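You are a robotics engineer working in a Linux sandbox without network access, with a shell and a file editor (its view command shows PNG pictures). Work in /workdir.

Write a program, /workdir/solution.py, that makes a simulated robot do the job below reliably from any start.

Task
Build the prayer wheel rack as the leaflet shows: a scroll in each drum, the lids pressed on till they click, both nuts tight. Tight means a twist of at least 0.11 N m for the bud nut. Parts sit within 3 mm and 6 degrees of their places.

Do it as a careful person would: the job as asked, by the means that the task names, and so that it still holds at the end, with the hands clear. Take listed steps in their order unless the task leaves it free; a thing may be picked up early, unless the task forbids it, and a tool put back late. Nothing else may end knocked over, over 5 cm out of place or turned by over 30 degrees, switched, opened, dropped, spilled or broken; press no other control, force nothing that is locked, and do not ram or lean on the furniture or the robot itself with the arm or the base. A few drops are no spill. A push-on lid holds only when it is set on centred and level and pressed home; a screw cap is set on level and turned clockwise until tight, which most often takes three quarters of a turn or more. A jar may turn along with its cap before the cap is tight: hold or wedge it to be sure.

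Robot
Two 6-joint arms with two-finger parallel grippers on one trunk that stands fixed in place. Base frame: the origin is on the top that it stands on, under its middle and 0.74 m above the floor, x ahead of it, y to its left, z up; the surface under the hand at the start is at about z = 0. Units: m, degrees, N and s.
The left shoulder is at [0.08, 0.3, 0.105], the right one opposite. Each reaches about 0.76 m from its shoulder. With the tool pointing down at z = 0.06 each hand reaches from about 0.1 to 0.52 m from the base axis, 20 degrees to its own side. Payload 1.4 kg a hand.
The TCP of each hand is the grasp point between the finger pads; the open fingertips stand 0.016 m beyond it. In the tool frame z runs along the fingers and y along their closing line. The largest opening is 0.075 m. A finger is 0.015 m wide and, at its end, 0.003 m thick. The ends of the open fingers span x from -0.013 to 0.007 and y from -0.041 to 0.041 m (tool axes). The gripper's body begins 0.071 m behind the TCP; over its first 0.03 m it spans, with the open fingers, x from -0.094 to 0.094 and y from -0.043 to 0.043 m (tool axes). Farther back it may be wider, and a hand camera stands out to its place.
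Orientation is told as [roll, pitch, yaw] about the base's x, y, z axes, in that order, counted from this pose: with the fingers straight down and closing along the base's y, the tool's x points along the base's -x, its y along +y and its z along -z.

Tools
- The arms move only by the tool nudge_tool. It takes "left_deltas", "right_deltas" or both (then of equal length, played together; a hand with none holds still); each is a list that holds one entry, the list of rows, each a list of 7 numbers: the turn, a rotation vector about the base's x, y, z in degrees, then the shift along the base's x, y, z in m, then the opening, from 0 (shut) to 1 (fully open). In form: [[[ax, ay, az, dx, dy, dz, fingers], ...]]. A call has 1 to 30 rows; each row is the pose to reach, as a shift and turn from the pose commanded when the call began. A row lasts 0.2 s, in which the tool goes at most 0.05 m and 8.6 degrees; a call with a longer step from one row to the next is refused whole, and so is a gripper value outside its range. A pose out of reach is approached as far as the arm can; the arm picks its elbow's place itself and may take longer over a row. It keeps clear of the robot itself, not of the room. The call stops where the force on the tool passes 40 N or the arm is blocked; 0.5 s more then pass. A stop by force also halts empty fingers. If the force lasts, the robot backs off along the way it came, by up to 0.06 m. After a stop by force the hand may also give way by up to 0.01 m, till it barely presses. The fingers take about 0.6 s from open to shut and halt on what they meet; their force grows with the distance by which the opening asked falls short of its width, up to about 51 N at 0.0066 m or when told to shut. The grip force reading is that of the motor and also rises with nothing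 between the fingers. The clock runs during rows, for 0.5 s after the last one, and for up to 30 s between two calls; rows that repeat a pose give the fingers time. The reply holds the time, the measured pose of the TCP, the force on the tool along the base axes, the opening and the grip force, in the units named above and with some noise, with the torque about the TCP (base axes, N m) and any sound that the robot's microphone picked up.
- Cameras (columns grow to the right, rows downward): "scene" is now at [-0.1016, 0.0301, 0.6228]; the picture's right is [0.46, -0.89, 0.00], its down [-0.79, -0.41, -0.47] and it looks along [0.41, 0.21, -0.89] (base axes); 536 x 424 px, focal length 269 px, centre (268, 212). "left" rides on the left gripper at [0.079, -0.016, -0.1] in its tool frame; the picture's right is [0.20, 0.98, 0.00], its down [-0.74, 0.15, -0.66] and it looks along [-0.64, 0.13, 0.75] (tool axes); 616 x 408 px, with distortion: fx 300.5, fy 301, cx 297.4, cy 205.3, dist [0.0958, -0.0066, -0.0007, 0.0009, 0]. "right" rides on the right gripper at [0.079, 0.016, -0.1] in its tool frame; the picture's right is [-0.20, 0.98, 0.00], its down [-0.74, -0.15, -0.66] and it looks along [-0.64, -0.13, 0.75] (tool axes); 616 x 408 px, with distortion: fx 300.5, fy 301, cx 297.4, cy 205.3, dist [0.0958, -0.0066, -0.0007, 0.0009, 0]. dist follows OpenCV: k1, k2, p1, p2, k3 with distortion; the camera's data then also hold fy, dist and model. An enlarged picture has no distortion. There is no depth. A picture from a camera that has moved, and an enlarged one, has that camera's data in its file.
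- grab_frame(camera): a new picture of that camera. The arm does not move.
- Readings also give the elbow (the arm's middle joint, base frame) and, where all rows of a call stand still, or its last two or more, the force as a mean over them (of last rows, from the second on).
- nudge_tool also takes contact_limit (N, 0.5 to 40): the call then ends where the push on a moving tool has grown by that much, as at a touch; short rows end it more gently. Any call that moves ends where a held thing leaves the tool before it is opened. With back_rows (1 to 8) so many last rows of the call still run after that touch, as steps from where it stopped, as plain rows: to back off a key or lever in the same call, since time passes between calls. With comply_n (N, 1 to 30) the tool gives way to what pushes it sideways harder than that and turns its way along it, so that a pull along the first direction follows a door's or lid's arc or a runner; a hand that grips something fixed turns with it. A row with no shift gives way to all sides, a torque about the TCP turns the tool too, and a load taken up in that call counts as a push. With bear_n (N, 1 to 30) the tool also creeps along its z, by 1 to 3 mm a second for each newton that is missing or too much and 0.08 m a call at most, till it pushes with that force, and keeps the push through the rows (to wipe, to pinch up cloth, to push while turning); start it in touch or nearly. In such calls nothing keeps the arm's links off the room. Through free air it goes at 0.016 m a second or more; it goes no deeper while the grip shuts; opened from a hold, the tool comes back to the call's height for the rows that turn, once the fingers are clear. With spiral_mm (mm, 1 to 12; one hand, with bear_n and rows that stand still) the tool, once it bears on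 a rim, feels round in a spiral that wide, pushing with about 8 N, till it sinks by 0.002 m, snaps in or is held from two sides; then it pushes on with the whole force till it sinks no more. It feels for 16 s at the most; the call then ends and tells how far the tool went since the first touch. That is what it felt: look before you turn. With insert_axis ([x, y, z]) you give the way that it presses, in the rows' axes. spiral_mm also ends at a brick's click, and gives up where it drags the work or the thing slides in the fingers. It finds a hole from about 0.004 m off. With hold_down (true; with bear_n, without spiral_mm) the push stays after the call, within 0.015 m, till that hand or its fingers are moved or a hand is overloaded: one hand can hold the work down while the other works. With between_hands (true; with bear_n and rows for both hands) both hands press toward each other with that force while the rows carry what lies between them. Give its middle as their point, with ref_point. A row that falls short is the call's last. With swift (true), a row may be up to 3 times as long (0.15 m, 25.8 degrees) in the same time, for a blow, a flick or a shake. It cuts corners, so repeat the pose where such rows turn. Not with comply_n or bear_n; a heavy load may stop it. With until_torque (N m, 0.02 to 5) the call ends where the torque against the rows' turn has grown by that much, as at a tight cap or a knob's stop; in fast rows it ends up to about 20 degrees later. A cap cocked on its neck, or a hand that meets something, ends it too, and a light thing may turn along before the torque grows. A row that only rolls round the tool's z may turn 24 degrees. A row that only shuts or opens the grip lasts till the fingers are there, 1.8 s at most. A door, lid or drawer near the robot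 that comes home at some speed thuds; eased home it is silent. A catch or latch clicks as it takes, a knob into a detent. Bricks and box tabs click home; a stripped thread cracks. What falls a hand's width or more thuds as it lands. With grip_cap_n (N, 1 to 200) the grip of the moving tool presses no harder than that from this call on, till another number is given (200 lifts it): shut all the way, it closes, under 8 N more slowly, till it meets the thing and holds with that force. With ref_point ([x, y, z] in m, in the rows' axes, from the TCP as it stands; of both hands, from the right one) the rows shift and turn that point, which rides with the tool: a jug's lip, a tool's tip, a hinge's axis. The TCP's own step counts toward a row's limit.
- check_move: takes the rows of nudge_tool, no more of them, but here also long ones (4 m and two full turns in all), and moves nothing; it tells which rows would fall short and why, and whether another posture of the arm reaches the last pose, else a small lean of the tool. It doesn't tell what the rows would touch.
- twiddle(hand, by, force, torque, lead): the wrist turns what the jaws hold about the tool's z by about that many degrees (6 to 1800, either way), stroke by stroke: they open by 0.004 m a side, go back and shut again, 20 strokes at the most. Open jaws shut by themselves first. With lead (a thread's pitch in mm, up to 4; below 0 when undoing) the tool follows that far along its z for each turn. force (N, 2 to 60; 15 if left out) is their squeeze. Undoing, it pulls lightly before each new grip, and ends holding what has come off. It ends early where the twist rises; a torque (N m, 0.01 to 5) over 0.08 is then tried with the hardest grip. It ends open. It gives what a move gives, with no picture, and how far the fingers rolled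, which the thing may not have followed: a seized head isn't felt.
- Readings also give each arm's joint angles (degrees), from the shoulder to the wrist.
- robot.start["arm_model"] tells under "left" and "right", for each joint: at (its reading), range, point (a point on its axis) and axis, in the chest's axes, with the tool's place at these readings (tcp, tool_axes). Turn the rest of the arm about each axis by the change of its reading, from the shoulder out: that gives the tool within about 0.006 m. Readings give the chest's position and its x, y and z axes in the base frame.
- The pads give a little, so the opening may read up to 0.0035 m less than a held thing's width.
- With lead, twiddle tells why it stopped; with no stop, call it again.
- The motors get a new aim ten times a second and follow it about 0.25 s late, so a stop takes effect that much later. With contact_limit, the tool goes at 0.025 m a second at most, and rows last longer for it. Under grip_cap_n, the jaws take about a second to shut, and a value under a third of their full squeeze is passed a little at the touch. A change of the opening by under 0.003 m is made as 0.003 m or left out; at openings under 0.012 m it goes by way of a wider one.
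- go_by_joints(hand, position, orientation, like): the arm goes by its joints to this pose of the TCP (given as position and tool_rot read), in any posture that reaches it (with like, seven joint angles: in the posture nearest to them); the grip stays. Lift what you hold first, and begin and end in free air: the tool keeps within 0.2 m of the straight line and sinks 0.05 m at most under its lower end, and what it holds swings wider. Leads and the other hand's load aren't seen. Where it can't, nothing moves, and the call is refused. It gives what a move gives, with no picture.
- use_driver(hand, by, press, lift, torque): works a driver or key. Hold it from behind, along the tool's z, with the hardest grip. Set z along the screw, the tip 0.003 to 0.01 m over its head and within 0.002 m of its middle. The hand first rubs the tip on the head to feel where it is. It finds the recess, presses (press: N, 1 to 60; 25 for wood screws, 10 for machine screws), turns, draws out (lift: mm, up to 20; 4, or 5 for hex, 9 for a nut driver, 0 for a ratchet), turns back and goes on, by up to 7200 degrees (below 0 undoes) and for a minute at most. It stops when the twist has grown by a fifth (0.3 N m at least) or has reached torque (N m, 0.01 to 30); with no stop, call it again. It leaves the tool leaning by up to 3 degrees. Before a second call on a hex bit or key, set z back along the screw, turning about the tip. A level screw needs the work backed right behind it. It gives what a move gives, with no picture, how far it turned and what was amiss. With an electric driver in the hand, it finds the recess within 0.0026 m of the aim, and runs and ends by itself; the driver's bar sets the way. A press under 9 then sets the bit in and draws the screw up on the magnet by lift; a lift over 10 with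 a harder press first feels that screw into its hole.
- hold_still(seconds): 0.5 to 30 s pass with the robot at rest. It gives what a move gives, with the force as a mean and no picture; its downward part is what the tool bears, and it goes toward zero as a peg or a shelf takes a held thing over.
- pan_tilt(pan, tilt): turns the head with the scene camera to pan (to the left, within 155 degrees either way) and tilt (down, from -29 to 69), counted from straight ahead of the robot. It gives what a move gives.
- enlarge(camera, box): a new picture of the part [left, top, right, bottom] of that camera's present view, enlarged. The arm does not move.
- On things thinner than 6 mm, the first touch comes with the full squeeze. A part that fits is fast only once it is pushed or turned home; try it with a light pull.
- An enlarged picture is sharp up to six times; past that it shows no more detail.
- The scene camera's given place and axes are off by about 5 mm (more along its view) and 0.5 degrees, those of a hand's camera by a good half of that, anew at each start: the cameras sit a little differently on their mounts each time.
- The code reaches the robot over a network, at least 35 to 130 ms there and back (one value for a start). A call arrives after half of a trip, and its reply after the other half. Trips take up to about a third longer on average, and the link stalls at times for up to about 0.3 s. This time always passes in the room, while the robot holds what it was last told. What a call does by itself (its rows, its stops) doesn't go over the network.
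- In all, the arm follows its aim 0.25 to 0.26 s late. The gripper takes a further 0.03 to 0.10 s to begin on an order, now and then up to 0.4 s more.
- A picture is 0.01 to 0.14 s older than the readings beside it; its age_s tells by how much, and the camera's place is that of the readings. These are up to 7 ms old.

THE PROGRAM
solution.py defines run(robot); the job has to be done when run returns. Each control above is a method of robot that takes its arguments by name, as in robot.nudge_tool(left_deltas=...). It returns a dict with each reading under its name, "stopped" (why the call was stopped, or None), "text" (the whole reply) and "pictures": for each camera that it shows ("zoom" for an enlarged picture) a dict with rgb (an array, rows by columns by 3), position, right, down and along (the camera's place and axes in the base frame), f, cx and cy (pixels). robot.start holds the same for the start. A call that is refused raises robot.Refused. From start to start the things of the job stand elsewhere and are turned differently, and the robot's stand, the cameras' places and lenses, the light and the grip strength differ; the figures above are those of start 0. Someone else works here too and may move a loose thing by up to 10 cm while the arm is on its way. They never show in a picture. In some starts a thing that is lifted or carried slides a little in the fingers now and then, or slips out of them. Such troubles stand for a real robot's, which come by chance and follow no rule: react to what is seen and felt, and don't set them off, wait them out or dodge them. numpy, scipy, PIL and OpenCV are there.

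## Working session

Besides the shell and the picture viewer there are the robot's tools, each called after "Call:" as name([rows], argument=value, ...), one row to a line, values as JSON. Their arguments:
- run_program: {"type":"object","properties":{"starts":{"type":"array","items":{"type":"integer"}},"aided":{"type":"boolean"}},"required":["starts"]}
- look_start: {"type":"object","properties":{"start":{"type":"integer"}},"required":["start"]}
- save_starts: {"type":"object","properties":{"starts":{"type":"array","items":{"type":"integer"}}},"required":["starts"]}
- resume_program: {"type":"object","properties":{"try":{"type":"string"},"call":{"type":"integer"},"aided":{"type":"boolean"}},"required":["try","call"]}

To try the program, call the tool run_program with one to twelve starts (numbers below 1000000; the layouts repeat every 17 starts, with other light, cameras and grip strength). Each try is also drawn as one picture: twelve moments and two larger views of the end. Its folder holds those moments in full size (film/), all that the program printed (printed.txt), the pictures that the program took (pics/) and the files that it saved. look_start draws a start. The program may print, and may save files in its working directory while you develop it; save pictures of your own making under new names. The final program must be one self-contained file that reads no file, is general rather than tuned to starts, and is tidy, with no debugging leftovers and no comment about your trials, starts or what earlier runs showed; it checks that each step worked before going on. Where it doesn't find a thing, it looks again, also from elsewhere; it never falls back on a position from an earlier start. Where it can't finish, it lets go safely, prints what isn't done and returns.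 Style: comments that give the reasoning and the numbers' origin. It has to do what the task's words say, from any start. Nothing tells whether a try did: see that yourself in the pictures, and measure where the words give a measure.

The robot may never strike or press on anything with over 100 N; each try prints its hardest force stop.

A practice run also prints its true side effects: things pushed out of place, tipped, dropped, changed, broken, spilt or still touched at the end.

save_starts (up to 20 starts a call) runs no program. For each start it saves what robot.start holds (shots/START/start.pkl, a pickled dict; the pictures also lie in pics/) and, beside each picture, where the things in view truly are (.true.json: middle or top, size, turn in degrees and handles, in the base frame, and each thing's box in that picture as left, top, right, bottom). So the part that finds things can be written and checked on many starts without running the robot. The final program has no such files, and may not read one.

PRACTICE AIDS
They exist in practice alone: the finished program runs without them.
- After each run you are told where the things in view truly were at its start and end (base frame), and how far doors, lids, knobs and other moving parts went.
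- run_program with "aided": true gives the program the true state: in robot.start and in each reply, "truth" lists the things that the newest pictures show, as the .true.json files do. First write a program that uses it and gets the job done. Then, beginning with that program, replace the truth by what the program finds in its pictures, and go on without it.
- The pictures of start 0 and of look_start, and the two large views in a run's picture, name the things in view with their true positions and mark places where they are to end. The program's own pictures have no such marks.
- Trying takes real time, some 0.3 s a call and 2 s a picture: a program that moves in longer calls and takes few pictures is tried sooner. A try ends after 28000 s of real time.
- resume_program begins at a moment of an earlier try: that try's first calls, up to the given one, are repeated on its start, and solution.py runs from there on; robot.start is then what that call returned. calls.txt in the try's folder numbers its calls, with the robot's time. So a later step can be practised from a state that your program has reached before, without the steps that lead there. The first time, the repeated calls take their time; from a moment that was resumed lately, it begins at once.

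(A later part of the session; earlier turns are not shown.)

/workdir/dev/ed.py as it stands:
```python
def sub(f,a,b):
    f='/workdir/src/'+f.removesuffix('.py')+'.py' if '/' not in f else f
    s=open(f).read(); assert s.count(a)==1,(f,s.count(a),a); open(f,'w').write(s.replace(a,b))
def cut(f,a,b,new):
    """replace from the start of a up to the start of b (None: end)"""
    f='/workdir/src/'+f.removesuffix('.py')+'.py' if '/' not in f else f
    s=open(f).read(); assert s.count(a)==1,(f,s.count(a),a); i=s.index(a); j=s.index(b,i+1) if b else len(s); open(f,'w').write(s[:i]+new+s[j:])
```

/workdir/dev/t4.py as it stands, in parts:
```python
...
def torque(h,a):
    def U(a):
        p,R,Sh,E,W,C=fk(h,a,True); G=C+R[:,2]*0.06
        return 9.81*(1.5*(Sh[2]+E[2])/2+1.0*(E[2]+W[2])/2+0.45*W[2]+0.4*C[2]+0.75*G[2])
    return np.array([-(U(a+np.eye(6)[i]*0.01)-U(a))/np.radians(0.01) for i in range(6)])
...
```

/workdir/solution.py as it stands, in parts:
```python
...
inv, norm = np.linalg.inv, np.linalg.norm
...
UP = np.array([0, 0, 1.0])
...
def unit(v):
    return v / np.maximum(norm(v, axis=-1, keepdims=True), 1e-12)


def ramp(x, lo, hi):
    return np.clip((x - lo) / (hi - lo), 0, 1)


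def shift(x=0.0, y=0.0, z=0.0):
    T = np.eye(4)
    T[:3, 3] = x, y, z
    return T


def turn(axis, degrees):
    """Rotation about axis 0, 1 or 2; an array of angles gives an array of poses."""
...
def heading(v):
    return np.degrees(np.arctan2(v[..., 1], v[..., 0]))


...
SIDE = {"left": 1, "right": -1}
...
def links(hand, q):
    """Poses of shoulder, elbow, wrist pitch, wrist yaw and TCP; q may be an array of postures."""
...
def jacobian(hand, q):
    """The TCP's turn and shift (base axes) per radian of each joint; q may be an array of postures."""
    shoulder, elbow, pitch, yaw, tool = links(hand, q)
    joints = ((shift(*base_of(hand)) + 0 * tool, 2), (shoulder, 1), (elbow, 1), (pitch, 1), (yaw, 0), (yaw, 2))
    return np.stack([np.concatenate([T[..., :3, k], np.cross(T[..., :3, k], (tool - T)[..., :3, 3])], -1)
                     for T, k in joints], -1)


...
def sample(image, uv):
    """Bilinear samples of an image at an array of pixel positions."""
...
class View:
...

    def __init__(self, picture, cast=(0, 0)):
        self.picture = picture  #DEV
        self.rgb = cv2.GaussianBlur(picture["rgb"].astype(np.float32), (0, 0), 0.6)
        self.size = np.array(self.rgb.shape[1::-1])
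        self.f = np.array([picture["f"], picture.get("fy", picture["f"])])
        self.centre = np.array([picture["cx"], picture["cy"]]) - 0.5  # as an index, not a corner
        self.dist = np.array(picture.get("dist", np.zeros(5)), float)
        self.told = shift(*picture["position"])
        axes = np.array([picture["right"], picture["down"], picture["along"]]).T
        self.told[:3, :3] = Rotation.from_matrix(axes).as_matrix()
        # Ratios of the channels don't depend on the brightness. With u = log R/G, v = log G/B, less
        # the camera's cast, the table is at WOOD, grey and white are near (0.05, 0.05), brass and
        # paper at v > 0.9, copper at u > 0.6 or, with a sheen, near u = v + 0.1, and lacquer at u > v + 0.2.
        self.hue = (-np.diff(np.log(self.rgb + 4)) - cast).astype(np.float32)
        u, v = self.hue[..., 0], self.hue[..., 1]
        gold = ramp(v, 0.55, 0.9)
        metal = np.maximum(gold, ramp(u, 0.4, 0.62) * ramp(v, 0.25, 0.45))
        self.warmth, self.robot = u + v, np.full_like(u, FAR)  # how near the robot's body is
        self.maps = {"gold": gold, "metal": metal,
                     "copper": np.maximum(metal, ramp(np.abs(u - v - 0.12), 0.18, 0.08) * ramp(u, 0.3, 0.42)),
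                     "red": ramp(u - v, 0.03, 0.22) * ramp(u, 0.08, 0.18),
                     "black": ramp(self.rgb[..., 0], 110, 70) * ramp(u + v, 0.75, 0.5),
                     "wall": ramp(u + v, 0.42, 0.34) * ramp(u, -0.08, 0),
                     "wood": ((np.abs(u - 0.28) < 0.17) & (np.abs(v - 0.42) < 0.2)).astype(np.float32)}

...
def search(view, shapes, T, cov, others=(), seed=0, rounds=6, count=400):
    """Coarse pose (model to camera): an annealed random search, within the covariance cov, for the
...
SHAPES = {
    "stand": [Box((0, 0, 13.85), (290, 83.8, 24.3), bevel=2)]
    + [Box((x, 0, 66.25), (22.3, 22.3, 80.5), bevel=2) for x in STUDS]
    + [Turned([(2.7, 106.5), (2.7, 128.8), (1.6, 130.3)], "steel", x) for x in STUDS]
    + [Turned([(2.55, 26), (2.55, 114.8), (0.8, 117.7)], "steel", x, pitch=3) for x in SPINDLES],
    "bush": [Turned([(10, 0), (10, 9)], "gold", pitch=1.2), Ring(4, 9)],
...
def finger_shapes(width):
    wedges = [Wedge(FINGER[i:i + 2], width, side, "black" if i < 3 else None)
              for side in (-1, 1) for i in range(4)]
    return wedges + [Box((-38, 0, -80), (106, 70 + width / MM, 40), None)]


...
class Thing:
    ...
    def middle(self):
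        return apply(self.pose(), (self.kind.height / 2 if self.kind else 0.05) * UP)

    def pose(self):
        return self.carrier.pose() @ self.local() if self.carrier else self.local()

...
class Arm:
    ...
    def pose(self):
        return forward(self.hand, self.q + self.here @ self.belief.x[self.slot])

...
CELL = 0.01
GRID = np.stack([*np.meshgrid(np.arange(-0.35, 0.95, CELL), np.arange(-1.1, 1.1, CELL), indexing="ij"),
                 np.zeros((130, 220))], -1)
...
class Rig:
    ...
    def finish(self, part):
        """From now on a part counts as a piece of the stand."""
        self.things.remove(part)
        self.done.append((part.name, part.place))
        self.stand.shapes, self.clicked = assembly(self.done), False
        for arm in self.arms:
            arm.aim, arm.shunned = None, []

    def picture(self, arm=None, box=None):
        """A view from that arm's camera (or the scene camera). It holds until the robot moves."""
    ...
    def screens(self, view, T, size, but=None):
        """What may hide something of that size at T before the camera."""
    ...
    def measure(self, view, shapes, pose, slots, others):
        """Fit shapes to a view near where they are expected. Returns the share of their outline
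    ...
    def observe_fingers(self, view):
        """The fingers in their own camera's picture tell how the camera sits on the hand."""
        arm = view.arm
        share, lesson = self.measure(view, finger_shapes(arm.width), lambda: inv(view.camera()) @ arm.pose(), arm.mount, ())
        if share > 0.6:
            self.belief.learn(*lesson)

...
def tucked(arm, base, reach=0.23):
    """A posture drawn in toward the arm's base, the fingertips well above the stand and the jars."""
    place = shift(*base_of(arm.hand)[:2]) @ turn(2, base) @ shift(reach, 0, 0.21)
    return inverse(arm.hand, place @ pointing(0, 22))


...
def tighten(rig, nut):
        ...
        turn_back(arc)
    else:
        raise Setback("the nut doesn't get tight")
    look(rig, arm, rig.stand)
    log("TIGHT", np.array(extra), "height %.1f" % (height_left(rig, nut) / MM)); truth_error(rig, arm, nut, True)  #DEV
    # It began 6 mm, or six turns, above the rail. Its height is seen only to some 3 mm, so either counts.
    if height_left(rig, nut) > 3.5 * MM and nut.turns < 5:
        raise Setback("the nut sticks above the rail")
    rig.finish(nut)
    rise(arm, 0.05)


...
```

```bash
cd /workdir; sed -n 259,480p src/f_plan.py; cat build.py
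```

```text
def cheapest(rig, options):
    """Of options (costs by arm and hold, facings, part, spot) the best, as (arm, part, hold, facing, spot)."""
    total, facing, part, spot = min(options, key=lambda option: option[0].min())
    a, g = np.unravel_index(total.argmin(), total.shape)
    log("PLAN", part.name, part.pose()[:3, 3], rig.arms[a].hand, "grasp", g, "facing %.0f lean %.0f" % (heading(facing[a, g][:, 0]), 57.3 * facing[a, g][2, 1]), "cost %.2f" % total.min(), None if spot is None else spot[:2, 3])  #DEV
    if not np.isfinite(total.min()):
        raise Setback(f"no arm can take the {part.name} to its place")
    return rig.arms[a], part, grasps(part.kind)[0][g], facing[a, g], spot


def giving(rig, kind, place):
    """By arm and hold: what it costs to put a kind of part on that place of the stand."""
    poses = seat_of(rig, kind, place) @ seatings(kind) @ grasps(kind)[0][:, None]
    return np.array([seat_costs(rig, arm, kind, poses)[0].min(1) for arm in rig.arms])


def raking(rig, arm, part, hold):
    """The best stroke with which the rail, hanging from the hand like a hoe's blade, draws a far part
    in: its cost, and the rail's poses above the table beyond the part, on it there, and at the end."""
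    away, best = part.middle() - base_of(arm.hand), (np.inf, None)
    balls, extent = carried(inv(hold), part_balls("rail")), norm(part_balls(part.name)[:, :2], axis=1).max()
    top = 2 * part.middle()[2]
    for aside, lean in itertools.product((0, -15, 15, -30, 30), (5, 15, 25)):
        touch = extent + top * np.tan(np.radians(lean))
        end = touch - 0.02 - (norm(away[:2]) - HANDY) / np.cos(np.radians(aside))  # the rail gives by 2 cm
        # The way is checked 6 cm beyond its end, for the part that is pushed ahead needs room too.
        stops = [(touch + 0.02, top + 0.025), (touch + 0.02, 0), (end, 0)] + [(x, 0) for x in np.linspace(touch, end - 0.06, 8)]
        poses = (shift(*part.middle()[:2]) @ turn(2, heading(away) + aside) @ np.array([shift(x, 0, z) for x, z in stops])
                 @ turn(1, -90 - lean) @ shift(SHAPES["rail"][0].half[0], 0, -KINDS["rail"].height))
        Q, costs = pose_cost(arm, shift(z=0.012) @ poses @ hold)
        if costs.max() < best[0]:
            cost = costs.max() + tightness(room(rig, arm, Q, KINDS["rail"].width, balls, part).min()) + abs(aside) / 60
            best = min(best, (cost, poses[:3]), key=lambda entry: entry[0])
    return best


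def choose(rig, parts, gives):
    """Given what each of some uses costs by arm and hold, which to serve next, and what to take for it
    and how: (the use's index, arm, part, hold, facing, spot). The tool's pose in the part's axes is
    facing @ hold. With a spot the part is only set down there: it is in the way of another one, or no
    single hold suits both the table and the use."""
    takes, facings = zip(*(hold_costs(rig, part, part.pose()) for part in parts))
    liking = grasps(parts[0].kind)[1]
    direct = np.array([[(take + give).min() for give in gives] for take in takes])
    relayed = np.array([[take.min() + (give + liking).min() + RELAY for give in gives] for take in takes])
    costs = np.minimum(np.minimum(direct, relayed), 99)
    count = min(costs.shape)
    pairs = min((list(zip(p, s)) for p in itertools.combinations(range(len(parts)), count)
                 for s in itertools.permutations(range(len(gives)), count)), key=lambda pairs: sum(costs[p] for p in pairs))
    i, j = min(pairs, key=lambda pair: costs[pair])
    part = parts[i]
    options = [(takes[i] + gives[j], facings[i], part, None)]
    for spot in free_spots(rig, part) if relayed[i, j] < direct[i, j] else ():
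        there = hold_costs(rig, part, spot)[0]
        options.append((takes[i] + there + (there + gives[j]).min() + RELAY, facings[i], part, spot))
    options += clearings(rig, part, takes[i].min(), lambda: hold_costs(rig, part, part.pose())[0].min())
    log("choose", part.name, j, "take %.2f give %.2f" % (takes[i].min(), gives[j].min()))  #DEV
    return j, *cheapest(rig, options)


def outcome(kind, tilts):
    """For a fallen part that is let go at these tilts: the rest that it comes to, and a cost for
    how far it has to topple for that."""
    period = 180 if kind.name in EITHER_WAY_UP else 360
    tilts, rests = np.abs((tilts + period / 2) % period - period / 2)[..., None], np.array((0,) + kind.rests)
    costs = np.where((rests > 0) == (tilts > kind.rights), np.abs(tilts - rests) / 20, np.inf)
    return rests[costs.argmin(-1)], costs.min(-1)


def landings(rig, arm, part, poses):
    """For tool poses at which a part that is being turned touches the table: how much higher it has
    to be let go for the tilted hand to stay clear, and what that costs."""
    balls = hand_balls(arm.hand, OPEN)
    balls = balls[balls[:, 3] > 5 * MM]
    drops = np.maximum(6 * MM - (apply(poses, balls[:, :3])[..., 2] - balls[:, 3]).min(-1), 0)
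    raised = poses + drops[..., None, None] * (shift(z=1) - np.eye(4))
    return drops, table_costs(rig, arm, part.kind, raised, part) + (drops / 0.02) ** 2


def prospects(rig, part, spots):
    """What it still costs to get a fallen part upright: once it is let go (by its tilt, the spot and
    its heading), and while it is held (by the arm and the fingers' slant to the part's axis). The
    hand swings through 90 degrees at best, and only with the part lying at a favourable heading."""
    kind, half = part.kind, len(YAWS) // 2
    ends = np.array([spot @ shift(z=max(kind.waist, 0.011)) @ pointing(YAWS, SWINGS[:, None]) @ shift(*-kind.pad)
                     for spot in spots])
    drops, costs = np.swapaxes([landings(rig, arm, part, ends) for arm in rig.arms], 0, 1)  # by arm, spot, swing, yaw
    rests, topple = outcome(kind, SLANTS)
    after = np.tile(np.where(rests == 0, topple, np.inf)[:, None, None], (1, len(spots), len(YAWS)))

    def held(slants):
        tilts = np.round((slants[:, None] - SWINGS + 180) / 6).astype(int) % len(SLANTS)
        return (costs.min((1, 3))[:, None] + after.min((1, 2))[tilts]).min(2)

    for rest in kind.rests:  # each builds on those that are nearer upright
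        along, against = (np.where(drops > 0, np.inf, costs + held(SWINGS + side * rest)[:, None, :, None]).min((0, 2))
                          for side in (1, -1))
        left = RELAY + np.minimum(along, np.roll(against, half, 1))
        for k in np.flatnonzero(rests == rest):
            after[k] = topple[k] + (np.roll(left, half * (SLANTS[k] < 0), 1) if rest < 180 else left.min(1)[:, None])
    return after, held(SLANTS)


def choose_turn(rig, part):
    """How to take a part that has fallen over, so that a swing of the hand about the fingers' closing
    line brings it nearest to upright: (arm, part, hold, facing, spots). A neighbour may have to go
    first, or the part may have to be laid in the open."""
    kind, spots = TIPPED[part.name], free_spots(rig, part)[:5]
    holds = shift(z=kind.waist) @ pointing(0, SLANTS) @ shift(*-kind.pad)
    facings = turn(2, (0, 180) if part.tilt % 180 else YAWS)
    poses = part.pose() @ facings @ holds[:, None]

    def takes():
        costs, downward = np.full((2,) + poses.shape[:2], np.inf), poses[..., 2, 2] < -0.6
        costs[:, downward] = [table_costs(rig, arm, kind, poses[downward], part) for arm in rig.arms]
        return costs

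    take = takes()
    aside = clearings(rig, part, take.min(), lambda: takes().min())
    if aside:
        *move, spot = cheapest(rig, aside)
        return *move, [spot]
    if part.tilt == 90 and part.name in ENDWISE and take.min() > RELAY:
        part.kind = ENDWISE[part.name]
        by_ends, facing = hold_costs(rig, part, part.pose())
        if by_ends.min() + RELAY < take.min():
            return *cheapest(rig, [(by_ends, facing, part, None)])[:-1], spots
    part.kind = kind
    total = take + prospects(rig, part, spots)[1][..., None]
    a, g, h = np.unravel_index(total.argmin(), total.shape)
    log("TURN", part.name, part.middle(), part.tilt, rig.arms[a].hand, "cost %.2f take %.2f" % (total.min(), take[a, g, h]), "slant", SLANTS[g], "facing", h)  #DEV
    if not np.isfinite(total.min()):
        raise Setback(f"no arm can get at the {part.name} that has fallen over")
    return rig.arms[a], part, holds[g], facings[h], spots


def choose_hold(rig, part):
    """The arm, the hold and the facing with which to grip a part where it sits on the stand."""
    holds, liking = grasps(part.kind)
    poses = shift(z=-height_left(rig, part)) @ part.pose() @ seatings(part.kind) @ holds[:, None]
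    costs = np.array([seat_costs(rig, arm, part.kind, poses, part)[0] + liking[:, None] for arm in rig.arms])
    if not np.isfinite(costs.min()):
        raise Setback(f"no arm can get at the {part.name}")
    a, g, h = np.unravel_index(costs.argmin(), costs.shape)
    return rig.arms[a], holds[g], seatings(part.kind)[h]


def choose_stroke(rig, nut):
    """The arm, the hold and the clockwise run of facings with which to turn a nut on its stud."""
    yaws, options = -np.arange(0, 360, 7.5), []
    for arm, (hold, liking) in itertools.product(rig.arms, zip(*grasps(nut.kind))):
        poses = nut.pose() @ turn(2, yaws) @ hold
        Q, cost = arm.posture(poses), np.maximum(*(pose_cost(arm, shift(z=z) @ poses)[1] for z in (-HOP, HOP)))
        fine = np.isfinite(cost)
        cost[fine] += liking + tightness(room(rig, arm, Q[fine], open_width(nut.kind), skip=nut))
        for count in (25, 21, 17, 13, 9, 6):
            mean = np.mean([np.roll(cost, -k) for k in range(count)], 0)
            options.append((mean.min() + 25 / count, arm, hold, yaws[mean.argmin()] + yaws[:count]))
    cost, *choice = min(options, key=lambda option: option[0])
    log("STROKE", choice[0].hand, "cost %.2f" % cost, choice[2][[0, -1]], "tilt %.0f" % np.degrees(np.arccos(-choice[1][2, 2])))  #DEV
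    if not np.isfinite(cost):
        raise Setback("no arm can turn the nut")
    return choice


def tucked(arm, base, reach=0.23):
    """A posture drawn in toward the arm's base, the fingertips well above the stand and the jars."""
    place = shift(*base_of(arm.hand)[:2]) @ turn(2, base) @ shift(reach, 0, 0.21)
    return inverse(arm.hand, place @ pointing(0, 22))


def travel(rig, arm, goal, alone=False):
    """Go to a posture by the way that best combines shortness and clearance. The ways tried first
    lead up and in from both ends; if none of them is clear, their corners are varied at random."""
    if room_in_joints(goal) < 0:
        raise Setback("a pose is out of reach")
    if not alone:
        park(rig, rig.other(arm), arm.balls(goal, every=10))
    arm.regain_track()
    load, width, escapes, rated = burden(arm), max(arm.width, arm.opening * OPEN), [], []
    for q in (arm.q, goal):
        T = forward(arm.hand, arm.true(q))
        high, home = arm.posture(lifted(arm, T, max(0.19 - T[2, 3], 0.02))), tucked(arm, q[0])
        escapes.append([[], [home]] + [[high], [high, home]] * bool(room_in_joints(high) > 2))
    ways = [out + back[::-1] + [goal] for out in escapes[0] for back in escapes[1]]
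    ends = room(rig, arm, np.array([arm.q, goal]), width, load, present=True)
    for _ in range(5):
        for way in ways:
            path = arm.spaced(way, 0.025, 10, arm.q)
            clear = room(rig, arm, path, width, load, present=True)
            cost = 0.04 * len(path) + np.exp(-np.maximum(clear, -0.03) / 0.012).sum() + 30 * (clear.min() < 0)
            rated.append((cost, clear.min(), way, path))
        rated.sort(key=lambda entry: entry[0])
        for cost, least, way, path in [entry for entry in rated if entry[1] > min(*ends, 0.006) - 0.003][:3]:
            probe = path[np.linspace(0, len(path) - 1, min(len(path), 30)).astype(int)]
            log("travel", arm.hand, "try", _, "rows", len(path), "room %.3f" % least, ends, goal)  #DEV
            if least > min(ends[0], 0) - 0.004 and arm.reachable(probe) == len(probe):
                try:
                    return arm.swing(way)
                except Setback as trouble:
                    if re.search("blocked|force", str(trouble)):  # something that isn't on the map is just ahead
                        arm.bumps.append(path[norm(path - arm.q, axis=1).argmin():][:3][-1])
                    raise
        ways = [[np.clip(q + rig.chance.normal(size=6) * 15, LIMITS[0] + 8, LIMITS[1] - 8)
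                 for q in way[:-1] or [(arm.q + goal) / 2]] + [goal] for _, _, way, _ in rated[:4] * 5]
    arm.adrift = True
    raise Setback(f"no clear way for the {arm.hand} arm")


def park(rig, arm, clear_of=None):
    """Draw an arm in and turn it outward, as far as what stands beside the table allows. Its elbow
    then leans back, so it stays farther out where the other arm (given as balls) needs that room."""
    Q = np.array([tucked(arm, outward * SIDE[arm.hand], reach) for reach in (0.23, 0.36) for outward in (60, 45, 30, 15, 0)])
    there = np.abs(Q - arm.q).max(1) < 3
    merit = np.minimum(room(rig, arm, Q, OPEN, burden(arm), present=True), 0.03) + 2 * MM * there
    if clear_of is not None:
        merit += 0.5 * np.minimum(apart(arm.balls(Q, every=10), clear_of), 0.07)
    if not there[merit.argmax()]:
        travel(rig, arm, Q[merit.argmax()], alone=True)


def outlooks(rig, arm, point, distances, margin):
import glob,sys,re
src=''.join(open(f).read() for f in sorted(glob.glob('/workdir/src/*.py')))
if 'final' in sys.argv: src=''.join(l for l in src.splitlines(True) if not l.rstrip().endswith('#DEV'))
else: src+='\n\n'+open('/workdir/dev/hooks.py').read()+''.join('\n'+open('/workdir/dev/'+f).read() for f in sys.argv[1:])
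compile(src,'solution.py','exec'); open('/workdir/solution.py','w').write(src); print(src.count('\n'),'lines')
```

```bash
cd /workdir; cat > /tmp/e.py <<'E'
p='/workdir/src/a_geometry.py'; s=open(p).read()
doc='''"""Build the prayer wheel rack in the leaflet's order: bushes, drums, scrolls, lids, rail, nuts.

The arms are soft, and their readings are off by millimetres and degrees, while the parts fit with
less than a millimetre of play. So the program goes by what it sees: it fits models of the parts to
the cameras' pictures, and lines up what a hand holds with the stand in one and the same picture.
Each step is checked by sight, by the fingers' opening, by the lids' click or by the nuts' torque.
When a check fails, the hands back off, everything is looked at again, and the step is planned anew.
"""

'''
if not s.startswith('"""'): open(p,'w').write(doc+s)
E
python /tmp/e.py; python build.py final; cat > dev/lint.py <<'E'
import ast,re,collections
s=open('/workdir/solution.py').read(); t=ast.parse(s)
words=collections.Counter(re.findall(r'[A-Za-z_]\w*',re.sub(r'""".*?"""|#[^\n]*','',s,flags=re.S)))
for n in ast.walk(t):
    if isinstance(n,(ast.FunctionDef,ast.ClassDef)) and words[n.name]<2 and n.name not in('run','__init__'): print('unused def',n.name)
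    if isinstance(n,ast.Attribute) and isinstance(n.ctx,ast.Store) and words[n.attr]<2: print('unused attr',n.attr)
for n in t.body:
    if isinstance(n,ast.Assign):
        for m in ast.walk(n):
            if isinstance(m,ast.Name) and isinstance(m.ctx,ast.Store) and words[m.id]<2: print('unused const',m.id)
for f in ast.walk(t):
    if isinstance(f,ast.FunctionDef):
        st={m.id for m in ast.walk(f) if isinstance(m,ast.Name) and isinstance(m.ctx,ast.Store)}|{a.arg for a in f.args.args}
        ld={m.id for m in ast.walk(f) if isinstance(m,ast.Name) and isinstance(m.ctx,ast.Load)}
        u=st-ld-{'_','self'}
        if u: print('unused local',f.name,f.lineno,u)
import builtins
g={m.id for m in ast.walk(t) if isinstance(m,ast.Name) and isinstance(m.ctx,ast.Store)}|{n.name for n in ast.walk(t) if isinstance(n,(ast.FunctionDef,ast.ClassDef,ast.ExceptHandler))}|{a.arg for a in ast.walk(t) if isinstance(a,ast.arg)}|{(a.asname or a.name) for a in ast.walk(t) if isinstance(a,ast.alias)}
print('undefined',{m.id for m in ast.walk(t) if isinstance(m,ast.Name)}-g-set(dir(builtins)))
L=s.split('\n'); print('long',[(i+1,len(l)) for i,l in enumerate(L) if len(l)>120])
print([l for l in L if re.search(r'\bDEV\b|\blog\(|truth\b|\bopen\(|pickle|\btrial|\bstarts?\b.*#|#.*\bstarts?\b',l)])
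E
python dev/lint.py
```

```text
2594 lines
unused local link_balls 647 {'tool', 'pitch'}
unused local hides 334 {'eye', 'grow'}
undefined set()
long [(581, 125), (1197, 124), (1211, 125), (1219, 123), (1487, 132), (1611, 125), (1689, 128), (1690, 122), (1711, 124), (1871, 125), (2432, 121)]
['# Arm kinematics. The lengths are those of robot.start["arm_model"]. Joints, in degrees: base,', '        self.hue = (-np.diff(np.log(self.rgb + 4)) - cast).astype(np.float32)', '        """Where there seem to be too many of a kind, one of them is in truth something else."""', '        # Each stroke begins as a short trial with a firm grip, under which the fingers slip only']
```

```bash
cd /workdir; for n in 581 1197 1211 1219 1487 1611 1689 1690 1711 1871 2432; do sed -n ${n}p solution.py; done
```

```text
    corners = [(side * r, 0, z) for s in SHAPES[name] if isinstance(s, Turned) for r, z in zip(s.r, s.z) for side in (-1, 1)]
        share, lesson = self.measure(view, finger_shapes(arm.width), lambda: inv(view.camera()) @ arm.pose(), arm.mount, ())
                shapes = finger_shapes(thing.width) if thing is view.arm else thing.shapes[but_base and thing is self.stand:]
        cov, others = cov + unsure * bool(view.arm), self.screens(view, prior, 0.16 if shapes[0].colour == "red" else 0.06)
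    out[..., :3, 3] += height * UP + unit(away) * np.clip(height - 0.03, 0, 0.03) * ramp(norm(away, axis=-1)[..., None], 0.14, 0.11)
        if cv2.pointPolygonTest(hull, (x, y), True) > -0.05 and sample(bare, (P[:, 1::-1] - GRID[0, 0, 1::-1]) / CELL).all():
        stops = [(touch + 0.02, top + 0.025), (touch + 0.02, 0), (end, 0)] + [(x, 0) for x in np.linspace(touch, end - 0.06, 8)]
        poses = (shift(*part.middle()[:2]) @ turn(2, heading(away) + aside) @ np.array([shift(x, 0, z) for x, z in stops])
                 for s in itertools.permutations(range(len(gives)), count)), key=lambda pairs: sum(costs[p] for p in pairs))
    Q = np.array([tucked(arm, outward * SIDE[arm.hand], reach) for reach in (0.23, 0.36) for outward in (60, 45, 30, 15, 0)])
            novelty = np.min([norm(Q - q, axis=1) for q in visited], 0) if visited else -norm(Q - tucked(arm, 0), axis=1)
```

```bash
cd /workdir; cat > /tmp/e.py <<'E'
import sys; sys.path.insert(0,'/workdir/dev')
from ed import *
sub('c_models','''    corners = [(side * r, 0, z) for s in SHAPES[name] if isinstance(s, Turned) for r, z in zip(s.r, s.z) for side in (-1, 1)]
''','''    corners = [(side * r, 0, z) for s in SHAPES[name] if isinstance(s, Turned)
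               for r, z in zip(s.r, s.z) for side in (-1, 1)]
''')
sub('c_models','''    shoulder, elbow, pitch, yaw, tool = links(hand, q)
    pieces''','''    shoulder, elbow, _, yaw, _ = links(hand, q)
    pieces''')
sub('e_world','''        arm = view.arm
        share, lesson = self.measure(view, finger_shapes(arm.width), lambda: inv(view.camera()) @ arm.pose(), arm.mount, ())
''','''        arm, shapes = view.arm, finger_shapes(view.arm.width)
        share, lesson = self.measure(view, shapes, lambda: inv(view.camera()) @ arm.pose(), arm.mount, ())
''')
sub('e_world','''                shapes = finger_shapes(thing.width) if thing is view.arm else thing.shapes[but_base and thing is self.stand:]
''','''                first = 1 if but_base and thing is self.stand else 0
                shapes = finger_shapes(thing.width) if thing is view.arm else thing.shapes[first:]
''')
sub('e_world','''        cov, others = cov + unsure * bool(view.arm), self.screens(view, prior, 0.16 if shapes[0].colour == "red" else 0.06)
''','''        cov = cov + unsure * bool(view.arm)
        others = self.screens(view, prior, 0.16 if shapes[0].colour == "red" else 0.06)
''')
sub('f_plan','''    out[..., :3, 3] += height * UP + unit(away) * np.clip(height - 0.03, 0, 0.03) * ramp(norm(away, axis=-1)[..., None], 0.14, 0.11)
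''','''    close = ramp(norm(away, axis=-1)[..., None], 0.14, 0.11)
    out[..., :3, 3] += height * UP + unit(away) * np.clip(height - 0.03, 0, 0.03) * close
''')
sub('f_plan','''        if cv2.pointPolygonTest(hull, (x, y), True) > -0.05 and sample(bare, (P[:, 1::-1] - GRID[0, 0, 1::-1]) / CELL).all():
''','''        amid = cv2.pointPolygonTest(hull, (x, y), True) > -0.05
        if amid and sample(bare, (P[:, 1::-1] - GRID[0, 0, 1::-1]) / CELL).all():
''')
sub('f_plan','''        stops = [(touch + 0.02, top + 0.025), (touch + 0.02, 0), (end, 0)] + [(x, 0) for x in np.linspace(touch, end - 0.06, 8)]
        poses = (shift(*part.middle()[:2]) @ turn(2, heading(away) + aside) @ np.array([shift(x, 0, z) for x, z in stops])
''','''        stops = [shift(touch + 0.02, 0, top + 0.025)]
        stops += [shift(x) for x in (touch + 0.02, end, *np.linspace(touch, end - 0.06, 8))]
        poses = (shift(*part.middle()[:2]) @ turn(2, heading(away) + aside) @ np.array(stops)
''')
sub('f_plan','''    pairs = min((list(zip(p, s)) for p in itertools.combinations(range(len(parts)), count)
                 for s in itertools.permutations(range(len(gives)), count)), key=lambda pairs: sum(costs[p] for p in pairs))
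''','''    pairings = [list(zip(p, s)) for p in itertools.combinations(range(len(parts)), count)
                for s in itertools.permutations(range(len(gives)), count)]
    pairs = min(pairings, key=lambda pairs: sum(costs[p] for p in pairs))
''')
sub('f_plan','''    Q = np.array([tucked(arm, outward * SIDE[arm.hand], reach) for reach in (0.23, 0.36) for outward in (60, 45, 30, 15, 0)])
''','''    Q = np.array([tucked(arm, outward * SIDE[arm.hand], reach)
                  for reach in (0.23, 0.36) for outward in (60, 45, 30, 15, 0)])
''')
sub('h_job','''            novelty = np.min([norm(Q - q, axis=1) for q in visited], 0) if visited else -norm(Q - tucked(arm, 0), axis=1)
''','''            novelty = (np.min([norm(Q - q, axis=1) for q in visited], 0) if visited
                       else -norm(Q - tucked(arm, 0), axis=1))
''')
sub('g_skills','a short trial with a firm grip','a short test with a firm grip')
sub('e_world','one of them is in truth something else','one of them is something else')
E
python /tmp/e.py; python build.py final; python dev/lint.py | cut -c1-200; (OMP_NUM_THREADS=1 timeout 250 python dev/plan_test.py 16 1 2>&1 | tail -2 | cut -c1-200 &  OMP_NUM_THREADS=1 timeout 250 python dev/plan_test.py 3 2 2>&1 | tail -2 | cut -c1-200; wait); cp -r src bak/src_049; python build.py final; md5sum solution.py
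```

```text
2603 lines
unused local hides 334 {'eye', 'grow'}
undefined set()
long []
['# Arm kinematics. The lengths are those of robot.start["arm_model"]. Joints, in degrees: base,', '        self.hue = (-np.diff(np.log(self.rgb + 4)) - cast).astype(np.float32)']
3 2 done 15 clock 346 real 35 
16 1 done 15 clock 377 real 35 
2603 lines
aa0e0d0149db26c945085c7c05ef09e4  solution.py
```

```bash
cd /workdir; cat > /tmp/e.py <<'E'
import sys; sys.path.insert(0,'/workdir/dev')
from ed import *
sub('g_skills','''    rig.finish(nut)
''','''    print(f"nut: tight at {sorted(extra)[-2]:.2f} N m")
    rig.finish(nut)
''')
E
python /tmp/e.py; python build.py final; cp src/* bak/src_049/; cp solution.py bak/final_049.py; python -c "import solution"; md5sum solution.py
```

```text
2604 lines
cff6b120832684c57401e59701fdc0f5  solution.py
```

Call:
run_program(starts=[2040,2041,2042,2043,2044,2045])

```text
start 2040: the program ran to its end; ended at 1139 s after 1298 calls; force stops 0; side effects: none; picture: runs/049_start2040/film.png
truly, at the start (base frame, m): wheel stand middle [0.3, 0.317, 0.066], turned -86.0 degrees; bearing bush middle [0.42, 0.344, 0.005], turned -75.0 degrees; wheel drum middle [0.221, 0.556, 0.024], turned -74.0 degrees; paper scroll middle [0.186, 0.436, 0.019], turned 136.0 degrees; bearing bush middle [0.226, 0.627, 0.005], turned 36.0 degrees; wheel drum middle [0.128, 0.564, 0.024], turned 137.0 degrees; paper scroll middle [0.396, -0.169, 0.019], turned -11.0 degrees; bearing bush middle [0.141, 0.05, 0.005], turned 70.0 degrees; wheel drum middle [0.039, 0.089, 0.024], turned 95.0 degrees; paper scroll middle [0.128, -0.022, 0.019], turned 138.0 degrees; top rail middle [0.193, 0.238, 0.008], turned -94.0 degrees; drum lid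 middle [0.347, 0.053, 0.013], turned 57.0 degrees; drum lid middle [0.342, -0.09, 0.013], turned 156.0 degrees; bud nut middle [0.338, 0.68, 0.014], turned -168.0 degrees; bud nut middle [0.239, -0.127, 0.014], turned 79.0 degrees; lid middle [0.545, -0.33, 0.104], turned -90.0 degrees
truly, at the end (base frame, m): wheel stand middle [0.301, 0.317, 0.066], turned -86.0 degrees; wheel drum middle [0.306, 0.241, 0.059], turned 176.0 degrees; top rail middle [0.301, 0.317, 0.114], turned 94.0 degrees; drum lid middle [0.296, 0.393, 0.09], turned 159.0 degrees; bud nut middle [0.293, 0.445, 0.135], turned 169.0 degrees; lid middle [0.545, -0.33, 0.104], turned -90.0 degrees; cinnabar jar middle [0.545, -0.33, 0.054], turned -90.0 degrees
nut: tight at 0.23 N m
nut: tight at 0.22 N m
The rack is built.

start 2041: the program ran to its end; ended at 1331 s after 1338 calls; force stops 0; side effects: none; picture: runs/049_start2041/film.png
truly, at the start (base frame, m): wheel stand middle [0.276, 0.07, 0.066], turned -90.0 degrees; wheel drum middle [0.201, 0.335, 0.024], turned -49.0 degrees; paper scroll middle [0.401, 0.543, 0.019], turned 147.0 degrees; bearing bush middle [0.118, 0.113, 0.005], turned 10.0 degrees; wheel drum middle [0.11, 0.483, 0.024], turned 135.0 degrees; paper scroll middle [0.273, -0.276, 0.019], turned 119.0 degrees; bearing bush middle [0.126, -0.015, 0.005], turned -129.0 degrees; wheel drum middle [0.198, -0.161, 0.024], turned 4.0 degrees; paper scroll middle [0.202, -0.349, 0.019], turned 65.0 degrees; top rail middle [0.195, 0.059, 0.008], turned -89.0 degrees; drum lid middle [0.375, 0.128, 0.013], turned -180.0 degrees; drum lid middle [0.334, -0.166, 0.013], turned -34.0 degrees; drum lid middle [0.517, -0.254, 0.013],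 turned -170.0 degrees; bud nut middle [0.408, 0.439, 0.014], turned -23.0 degrees; bud nut middle [0.403, -0.193, 0.014], turned -98.0 degrees; lid middle [0.545, -0.53, 0.104], turned -90.0 degrees
truly, at the end (base frame, m): wheel stand middle [0.276, 0.07, 0.066], turned -90.0 degrees; wheel drum middle [0.276, 0.07, 0.059], turned -150.0 degrees; wheel drum middle [0.276, 0.146, 0.059], turned -40.0 degrees; wheel drum middle [0.276, -0.006, 0.059], turned 11.0 degrees; top rail middle [0.276, 0.07, 0.114], turned -90.0 degrees; drum lid middle [0.276, 0.146, 0.09], turned -150.0 degrees; drum lid middle [0.276, 0.07, 0.09], turned -8.0 degrees; drum lid middle [0.276, -0.006, 0.09], turned -121.0 degrees; bud nut middle [0.276, 0.198, 0.135], turned -86.0 degrees; bud nut middle [0.277, -0.058, 0.135], turned -79.0 degrees; lid middle [0.545, -0.53, 0.104], turned -90.0 degrees; cinnabar jar middle [0.545, -0.53, 0.054], turned -90.0 degrees; lid middle [0.585, 0.61, 0.065], turned -90.0 degrees
scroll: the scroll isn't where the move was planned
nut: tight at 0.28 N m
nut: tight at 0.23 N m
The rack is built.

start 2042: the program ran to its end; ended at 1122 s after 1264 calls; force stops 0; side effects: none; picture: runs/049_start2042/film.png
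truly, at the start (base frame, m): wheel stand middle [0.29, -0.23, 0.066], turned -90.0 degrees; bearing bush middle [0.08, -0.088, 0.005], turned 145.0 degrees; wheel drum middle [0.129, -0.163, 0.024], turned 11.0 degrees; paper scroll middle [0.398, -0.124, 0.019], turned 126.0 degrees; bearing bush middle [0.374, 0.187, 0.005], turned -33.0 degrees; wheel drum middle [0.242, -0.011, 0.024], turned 130.0 degrees; paper scroll middle [0.334, -0.604, 0.019], turned 180.0 degrees; bearing bush middle [0.412, -0.23, 0.005], turned 46.0 degrees; wheel drum middle [0.349, -0.507, 0.024], turned -57.0 degrees; paper scroll middle [0.317, -0.43, 0.019], turned -20.0 degrees; top rail middle [0.202, -0.236, 0.008], turned -85.0 degrees; drum lid middle [0.184, 0.106, 0.013], turned 73.0 degrees; drum lid middle [0.037, -0.56, 0.013], turned -60.0 degrees; drum lid middle [0.163, -0.574, 0.013], turned -35.0 degrees; bud nut middle [0.315, 0.106, 0.014], turned 118.0 degrees; leaflet middle [0.575, -0.248, 0.133], turned -98.0 degrees
truly, at the end (base frame, m): wheel stand middle [0.29, -0.23, 0.066], turned -90.0 degrees; wheel drum middle [0.29, -0.306, 0.059], turned 53.0 degrees; bearing bush middle [0.29, -0.306, 0.031], turned -100.0 degrees; wheel drum middle [0.29, -0.23, 0.059], turned 76.0 degrees; wheel drum middle [0.29, -0.154, 0.059], turned 44.0 degrees; top rail middle [0.29, -0.229, 0.114], turned -90.0 degrees; drum lid middle [0.29, -0.306, 0.09], turned -17.0 degrees; drum lid middle [0.29, -0.23, 0.09], turned 54.0 degrees; drum lid middle [0.29, -0.154, 0.09], turned 66.0 degrees; bud nut middle [0.29, -0.358, 0.135], turned 31.0 degrees; bud nut middle [0.29, -0.102, 0.135], turned 172.0 degrees; lid middle [0.585, 0.31, 0.065], turned -90.0 degrees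; beeswax tin middle [0.585, 0.31, 0.035], turned -90.0 degrees
nut: tight at 0.29 N m
nut: tight at 0.27 N m
The rack is built.

start 2043: the program ran to its end; ended at 1358 s after 1399 calls; force stops 0; side effects: none; picture: runs/049_start2043/film.png
truly, at the start (base frame, m): wheel stand middle [0.297, -0.235, 0.066], turned -90.0 degrees; bearing bush middle [0.376, -0.192, 0.005], turned 137.0 degrees; wheel drum middle [0.355, -0.027, 0.024], turned -137.0 degrees; paper scroll middle [0.342, 0.115, 0.019], turned -10.0 degrees; bearing bush middle [0.435, -0.002, 0.005], turned -71.0 degrees; wheel drum middle [0.469, -0.187, 0.024], turned 49.0 degrees; paper scroll middle [0.096, -0.165, 0.019], turned 37.0 degrees; bearing bush middle [0.171, -0.484, 0.005], turned -59.0 degrees; wheel drum middle [0.101, -0.489, 0.024], turned -111.0 degrees; paper scroll middle [0.409, -0.489, 0.019], turned 164.0 degrees; top rail middle [0.207, -0.225, 0.008], turned -95.0 degrees; drum lid middle [0.171, 0.084, 0.013], turned 148.0 degrees; drum lid middle [0.357, -0.587, 0.013], turned -15.0 degrees; drum lid middle [0.252, -0.664, 0.013], turned -65.0 degrees; bud nut middle [0.057, -0.061, 0.014], turned 114.0 degrees; bud nut middle [0.15, -0.672, 0.014], turned 157.0 degrees
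truly, at the end (base frame, m): wheel stand middle [0.298, -0.235, 0.066], turned -90.0 degrees; wheel drum middle [0.298, -0.235, 0.059], turned -155.0 degrees; wheel drum middle [0.298, -0.312, 0.059], turned -77.0 degrees; paper scroll middle [0.297, -0.158, 0.057], turned 78.0 degrees; wheel drum middle [0.297, -0.159, 0.059], turned 64.0 degrees; paper scroll middle [0.299, -0.235, 0.057], turned -166.0 degrees; top rail middle [0.298, -0.236, 0.114], turned -90.0 degrees; drum lid middle [0.298, -0.312, 0.09], turned 70.0 degrees; drum lid middle [0.298, -0.235, 0.09], turned 89.0 degrees; drum lid middle [0.297, -0.159, 0.09], turned 25.0 degrees; bud nut middle [0.298, -0.363, 0.135], turned -48.0 degrees; bud nut middle [0.297, -0.107, 0.135], turned -102.0 degrees
drum: the drum isn't seen where it was
lid: the right arm stopped: stopped in row 6 (right hand): the held thing left the tool; the commanded pose is now the measured one
nut: tight at 0.52 N m
nut: tight at 0.30 N m
The rack is built.

start 2044: the program ran to its end; ended at 1338 s after 1538 calls; force stops 0; side effects: none; picture: runs/049_start2044/film.png
truly, at the start (base frame, m): wheel stand middle [0.362, -0.205, 0.066], turned -47.0 degrees; bearing bush middle [0.387, -0.111, 0.005], turned -160.0 degrees; wheel drum middle [0.16, -0.015, 0.024], turned -84.0 degrees; paper scroll middle [0.074, 0.072, 0.019], turned 55.0 degrees; bearing bush middle [0.206, -0.273, 0.005], turned 86.0 degrees; wheel drum middle [0.013, -0.175, 0.024], turned -52.0 degrees; paper scroll middle [0.301, -0.39, 0.019], turned -20.0 degrees; wheel drum middle [0.752, -0.379, 0.024], turned 121.0 degrees; paper scroll middle [0.48, -0.173, 0.019], turned -163.0 degrees; top rail middle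 [0.31, -0.276, 0.008], turned 136.0 degrees; drum lid middle [0.077, -0.058, 0.013], turned 176.0 degrees; drum lid middle [0.658, -0.226, 0.013], turned 98.0 degrees; drum lid middle [0.571, -0.5, 0.013], turned -127.0 degrees; bud nut middle [0.243, -0.036, 0.014], turned 117.0 degrees; bud nut middle [0.656, -0.537, 0.014], turned -126.0 degrees; lid middle [0.194, 0.421, 0.065], turned -45.0 degrees
truly, at the end (base frame, m): wheel stand middle [0.362, -0.205, 0.066], turned -47.0 degrees; wheel drum middle [0.413, -0.262, 0.059], turned -174.0 degrees; wheel drum middle [0.31, -0.15, 0.059], turned -63.0 degrees; wheel drum middle [0.362, -0.206, 0.059], turned 164.0 degrees; top rail middle [0.361, -0.206, 0.114], turned 132.0 degrees; drum lid middle [0.31, -0.15, 0.09], turned 130.0 degrees; drum lid middle [0.413, -0.262, 0.09], turned 88.0 degrees; drum lid middle [0.362, -0.206, 0.09], turned -94.0 degrees; bud nut middle [0.275, -0.111, 0.135], turned 111.0 degrees; bud nut middle [0.448, -0.3, 0.135], turned -112.0 degrees
nut: tight at 0.20 N m
nut: tight at 0.22 N m
The rack is built.

start 2045: the program ran to its end; ended at 1444 s after 1692 calls; force stops 0; side effects: none; picture: runs/049_start2045/film.png
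truly, at the start (base frame, m): wheel stand middle [0.296, 0.26, 0.066], turned -87.0 degrees; bearing bush middle [0.088, 0.557, 0.005], turned -52.0 degrees; wheel drum middle [0.385, 0.46, 0.024], turned 3.0 degrees; paper scroll middle [0.208, 0.711, 0.019], turned -178.0 degrees; wheel drum middle [0.249, 0.497, 0.024], turned 40.0 degrees; paper scroll middle [0.205, -0.241, 0.019], turned 119.0 degrees; bearing bush middle [0.147, 0.295, 0.005], turned 165.0 degrees; wheel drum middle [0.258, -0.152, 0.024], turned -146.0 degrees; paper scroll middle [0.17, -0.13, 0.019], turned -152.0 degrees; top rail middle [0.197, 0.27, 0.008], turned -90.0 degrees; drum lid middle [0.27, 0.631, 0.013], turned -91.0 degrees; drum lid middle [0.13, 0.101, 0.013], turned -14.0 degrees; drum lid middle [0.315, 0.045, 0.013], turned -118.0 degrees; bud nut middle [0.453, 0.036, 0.014], turned -56.0 degrees; lid middle [0.545, -0.33, 0.104], turned -90.0 degrees; cinnabar jar middle [0.545, -0.33, 0.054], turned -90.0 degrees
truly, at the end (base frame, m): wheel stand middle [0.296, 0.26, 0.066], turned -87.0 degrees; wheel drum middle [0.295, 0.26, 0.059], turned 0.0 degrees; wheel drum middle [0.292, 0.336, 0.059], turned 60.0 degrees; wheel drum middle [0.3, 0.184, 0.059], turned -125.0 degrees; top rail middle [0.295, 0.261, 0.114], turned -87.0 degrees; drum lid middle [0.292, 0.336, 0.09], turned -138.0 degrees; drum lid middle [0.3, 0.184, 0.09], turned -5.0 degrees; drum lid middle [0.295, 0.26, 0.09], turned -73.0 degrees; bud nut middle [0.289, 0.388, 0.135], turned 138.0 degrees; bud nut middle [0.303, 0.132, 0.135], turned -45.0 degrees
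nut: tight at 0.20 N m
nut: the left arm fell short
nut: the left arm stopped: stopped in row 6 (left hand): the held thing left the tool; the commanded pose is now the measured one
nut: the right arm stopped: stopped in row 5 (right hand): the held thing left the tool; the commanded pose is now the measured one
nut: tight at 0.21 N m
The rack is built.
```

```bash
cd /workdir; md5sum solution.py; ls runs/049_start2040 runs/049_start2040/film | tr '\n' ' '; ls runs/049_start2040/pics | sort -n | tail -4
```

```text
cff6b120832684c57401e59701fdc0f5  solution.py
runs/049_start2040: calls.txt film film.png pics printed.txt solution.py  runs/049_start2040/film: 00_0s.png 01_31s.png 02_63s.png 03_117s.png 04_190s.png 05_268s.png 06_407s.png 07_533s.png 08_658s.png 09_813s.png 10_952s.png 11_1139s.png 1342_zoom.json
1342_zoom.png
1349_left.json
1349_left.png
```

View /workdir/runs/049_start2040/film.png

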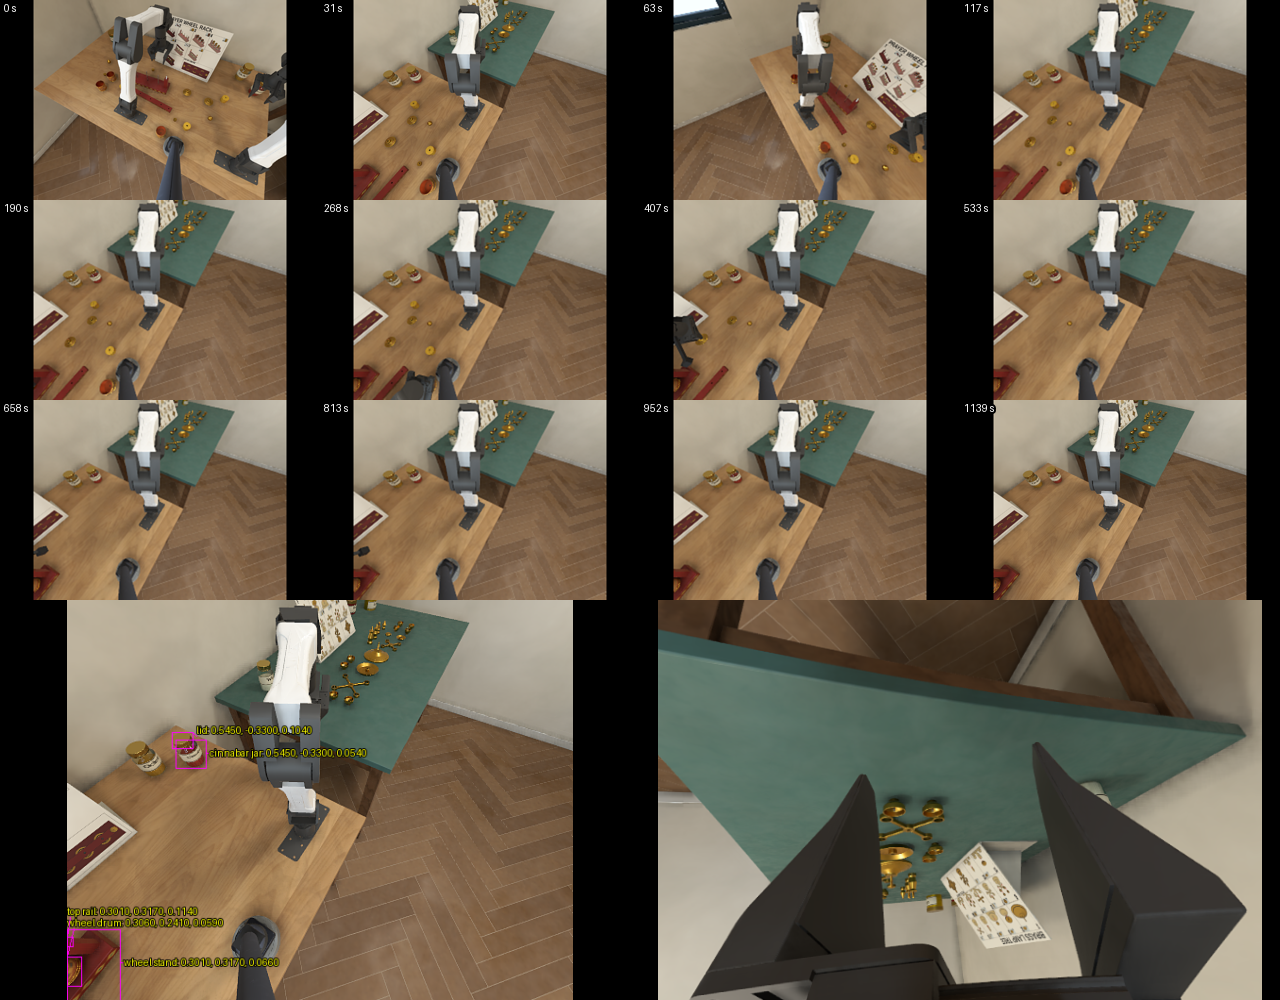

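```bash
cd /workdir; cat > /tmp/t.py <<'E'
import glob,os,cv2,numpy as np
P=sorted([f for f in glob.glob('/workdir/runs/049_start2040/pics/*.png') if 'zoom' not in f],key=lambda f:int(os.path.basename(f).split('_')[0]))
n=[int(os.path.basename(f).split('_')[0]) for f in P]; print(len(P))
sel=[P[int(np.argmin(np.abs(np.array(n)-k)))] for k in (330,450,520,620,680,700,745,1020,1060,1075,1349,1300)]
ims=[cv2.putText(cv2.resize(cv2.imread(f),None,fx=.75,fy=.75),os.path.basename(f),(5,18),0,.6,(0,255,255),2) for f in sel]
cv2.imwrite('/tmp/o.png',np.vstack([np.hstack(ims[i:i+4]) for i in (0,4,8)]))
E
python /tmp/t.py; grep -ciE "click|snap" runs/049_start2040/calls.txt; tail -3 runs/049_start2040/calls.txt | cut -c1-200
```

```text
259
0
1296 1136.6 s check_move
1297 1136.7 s check_move
1298 1138.6 s nudge_tool
```

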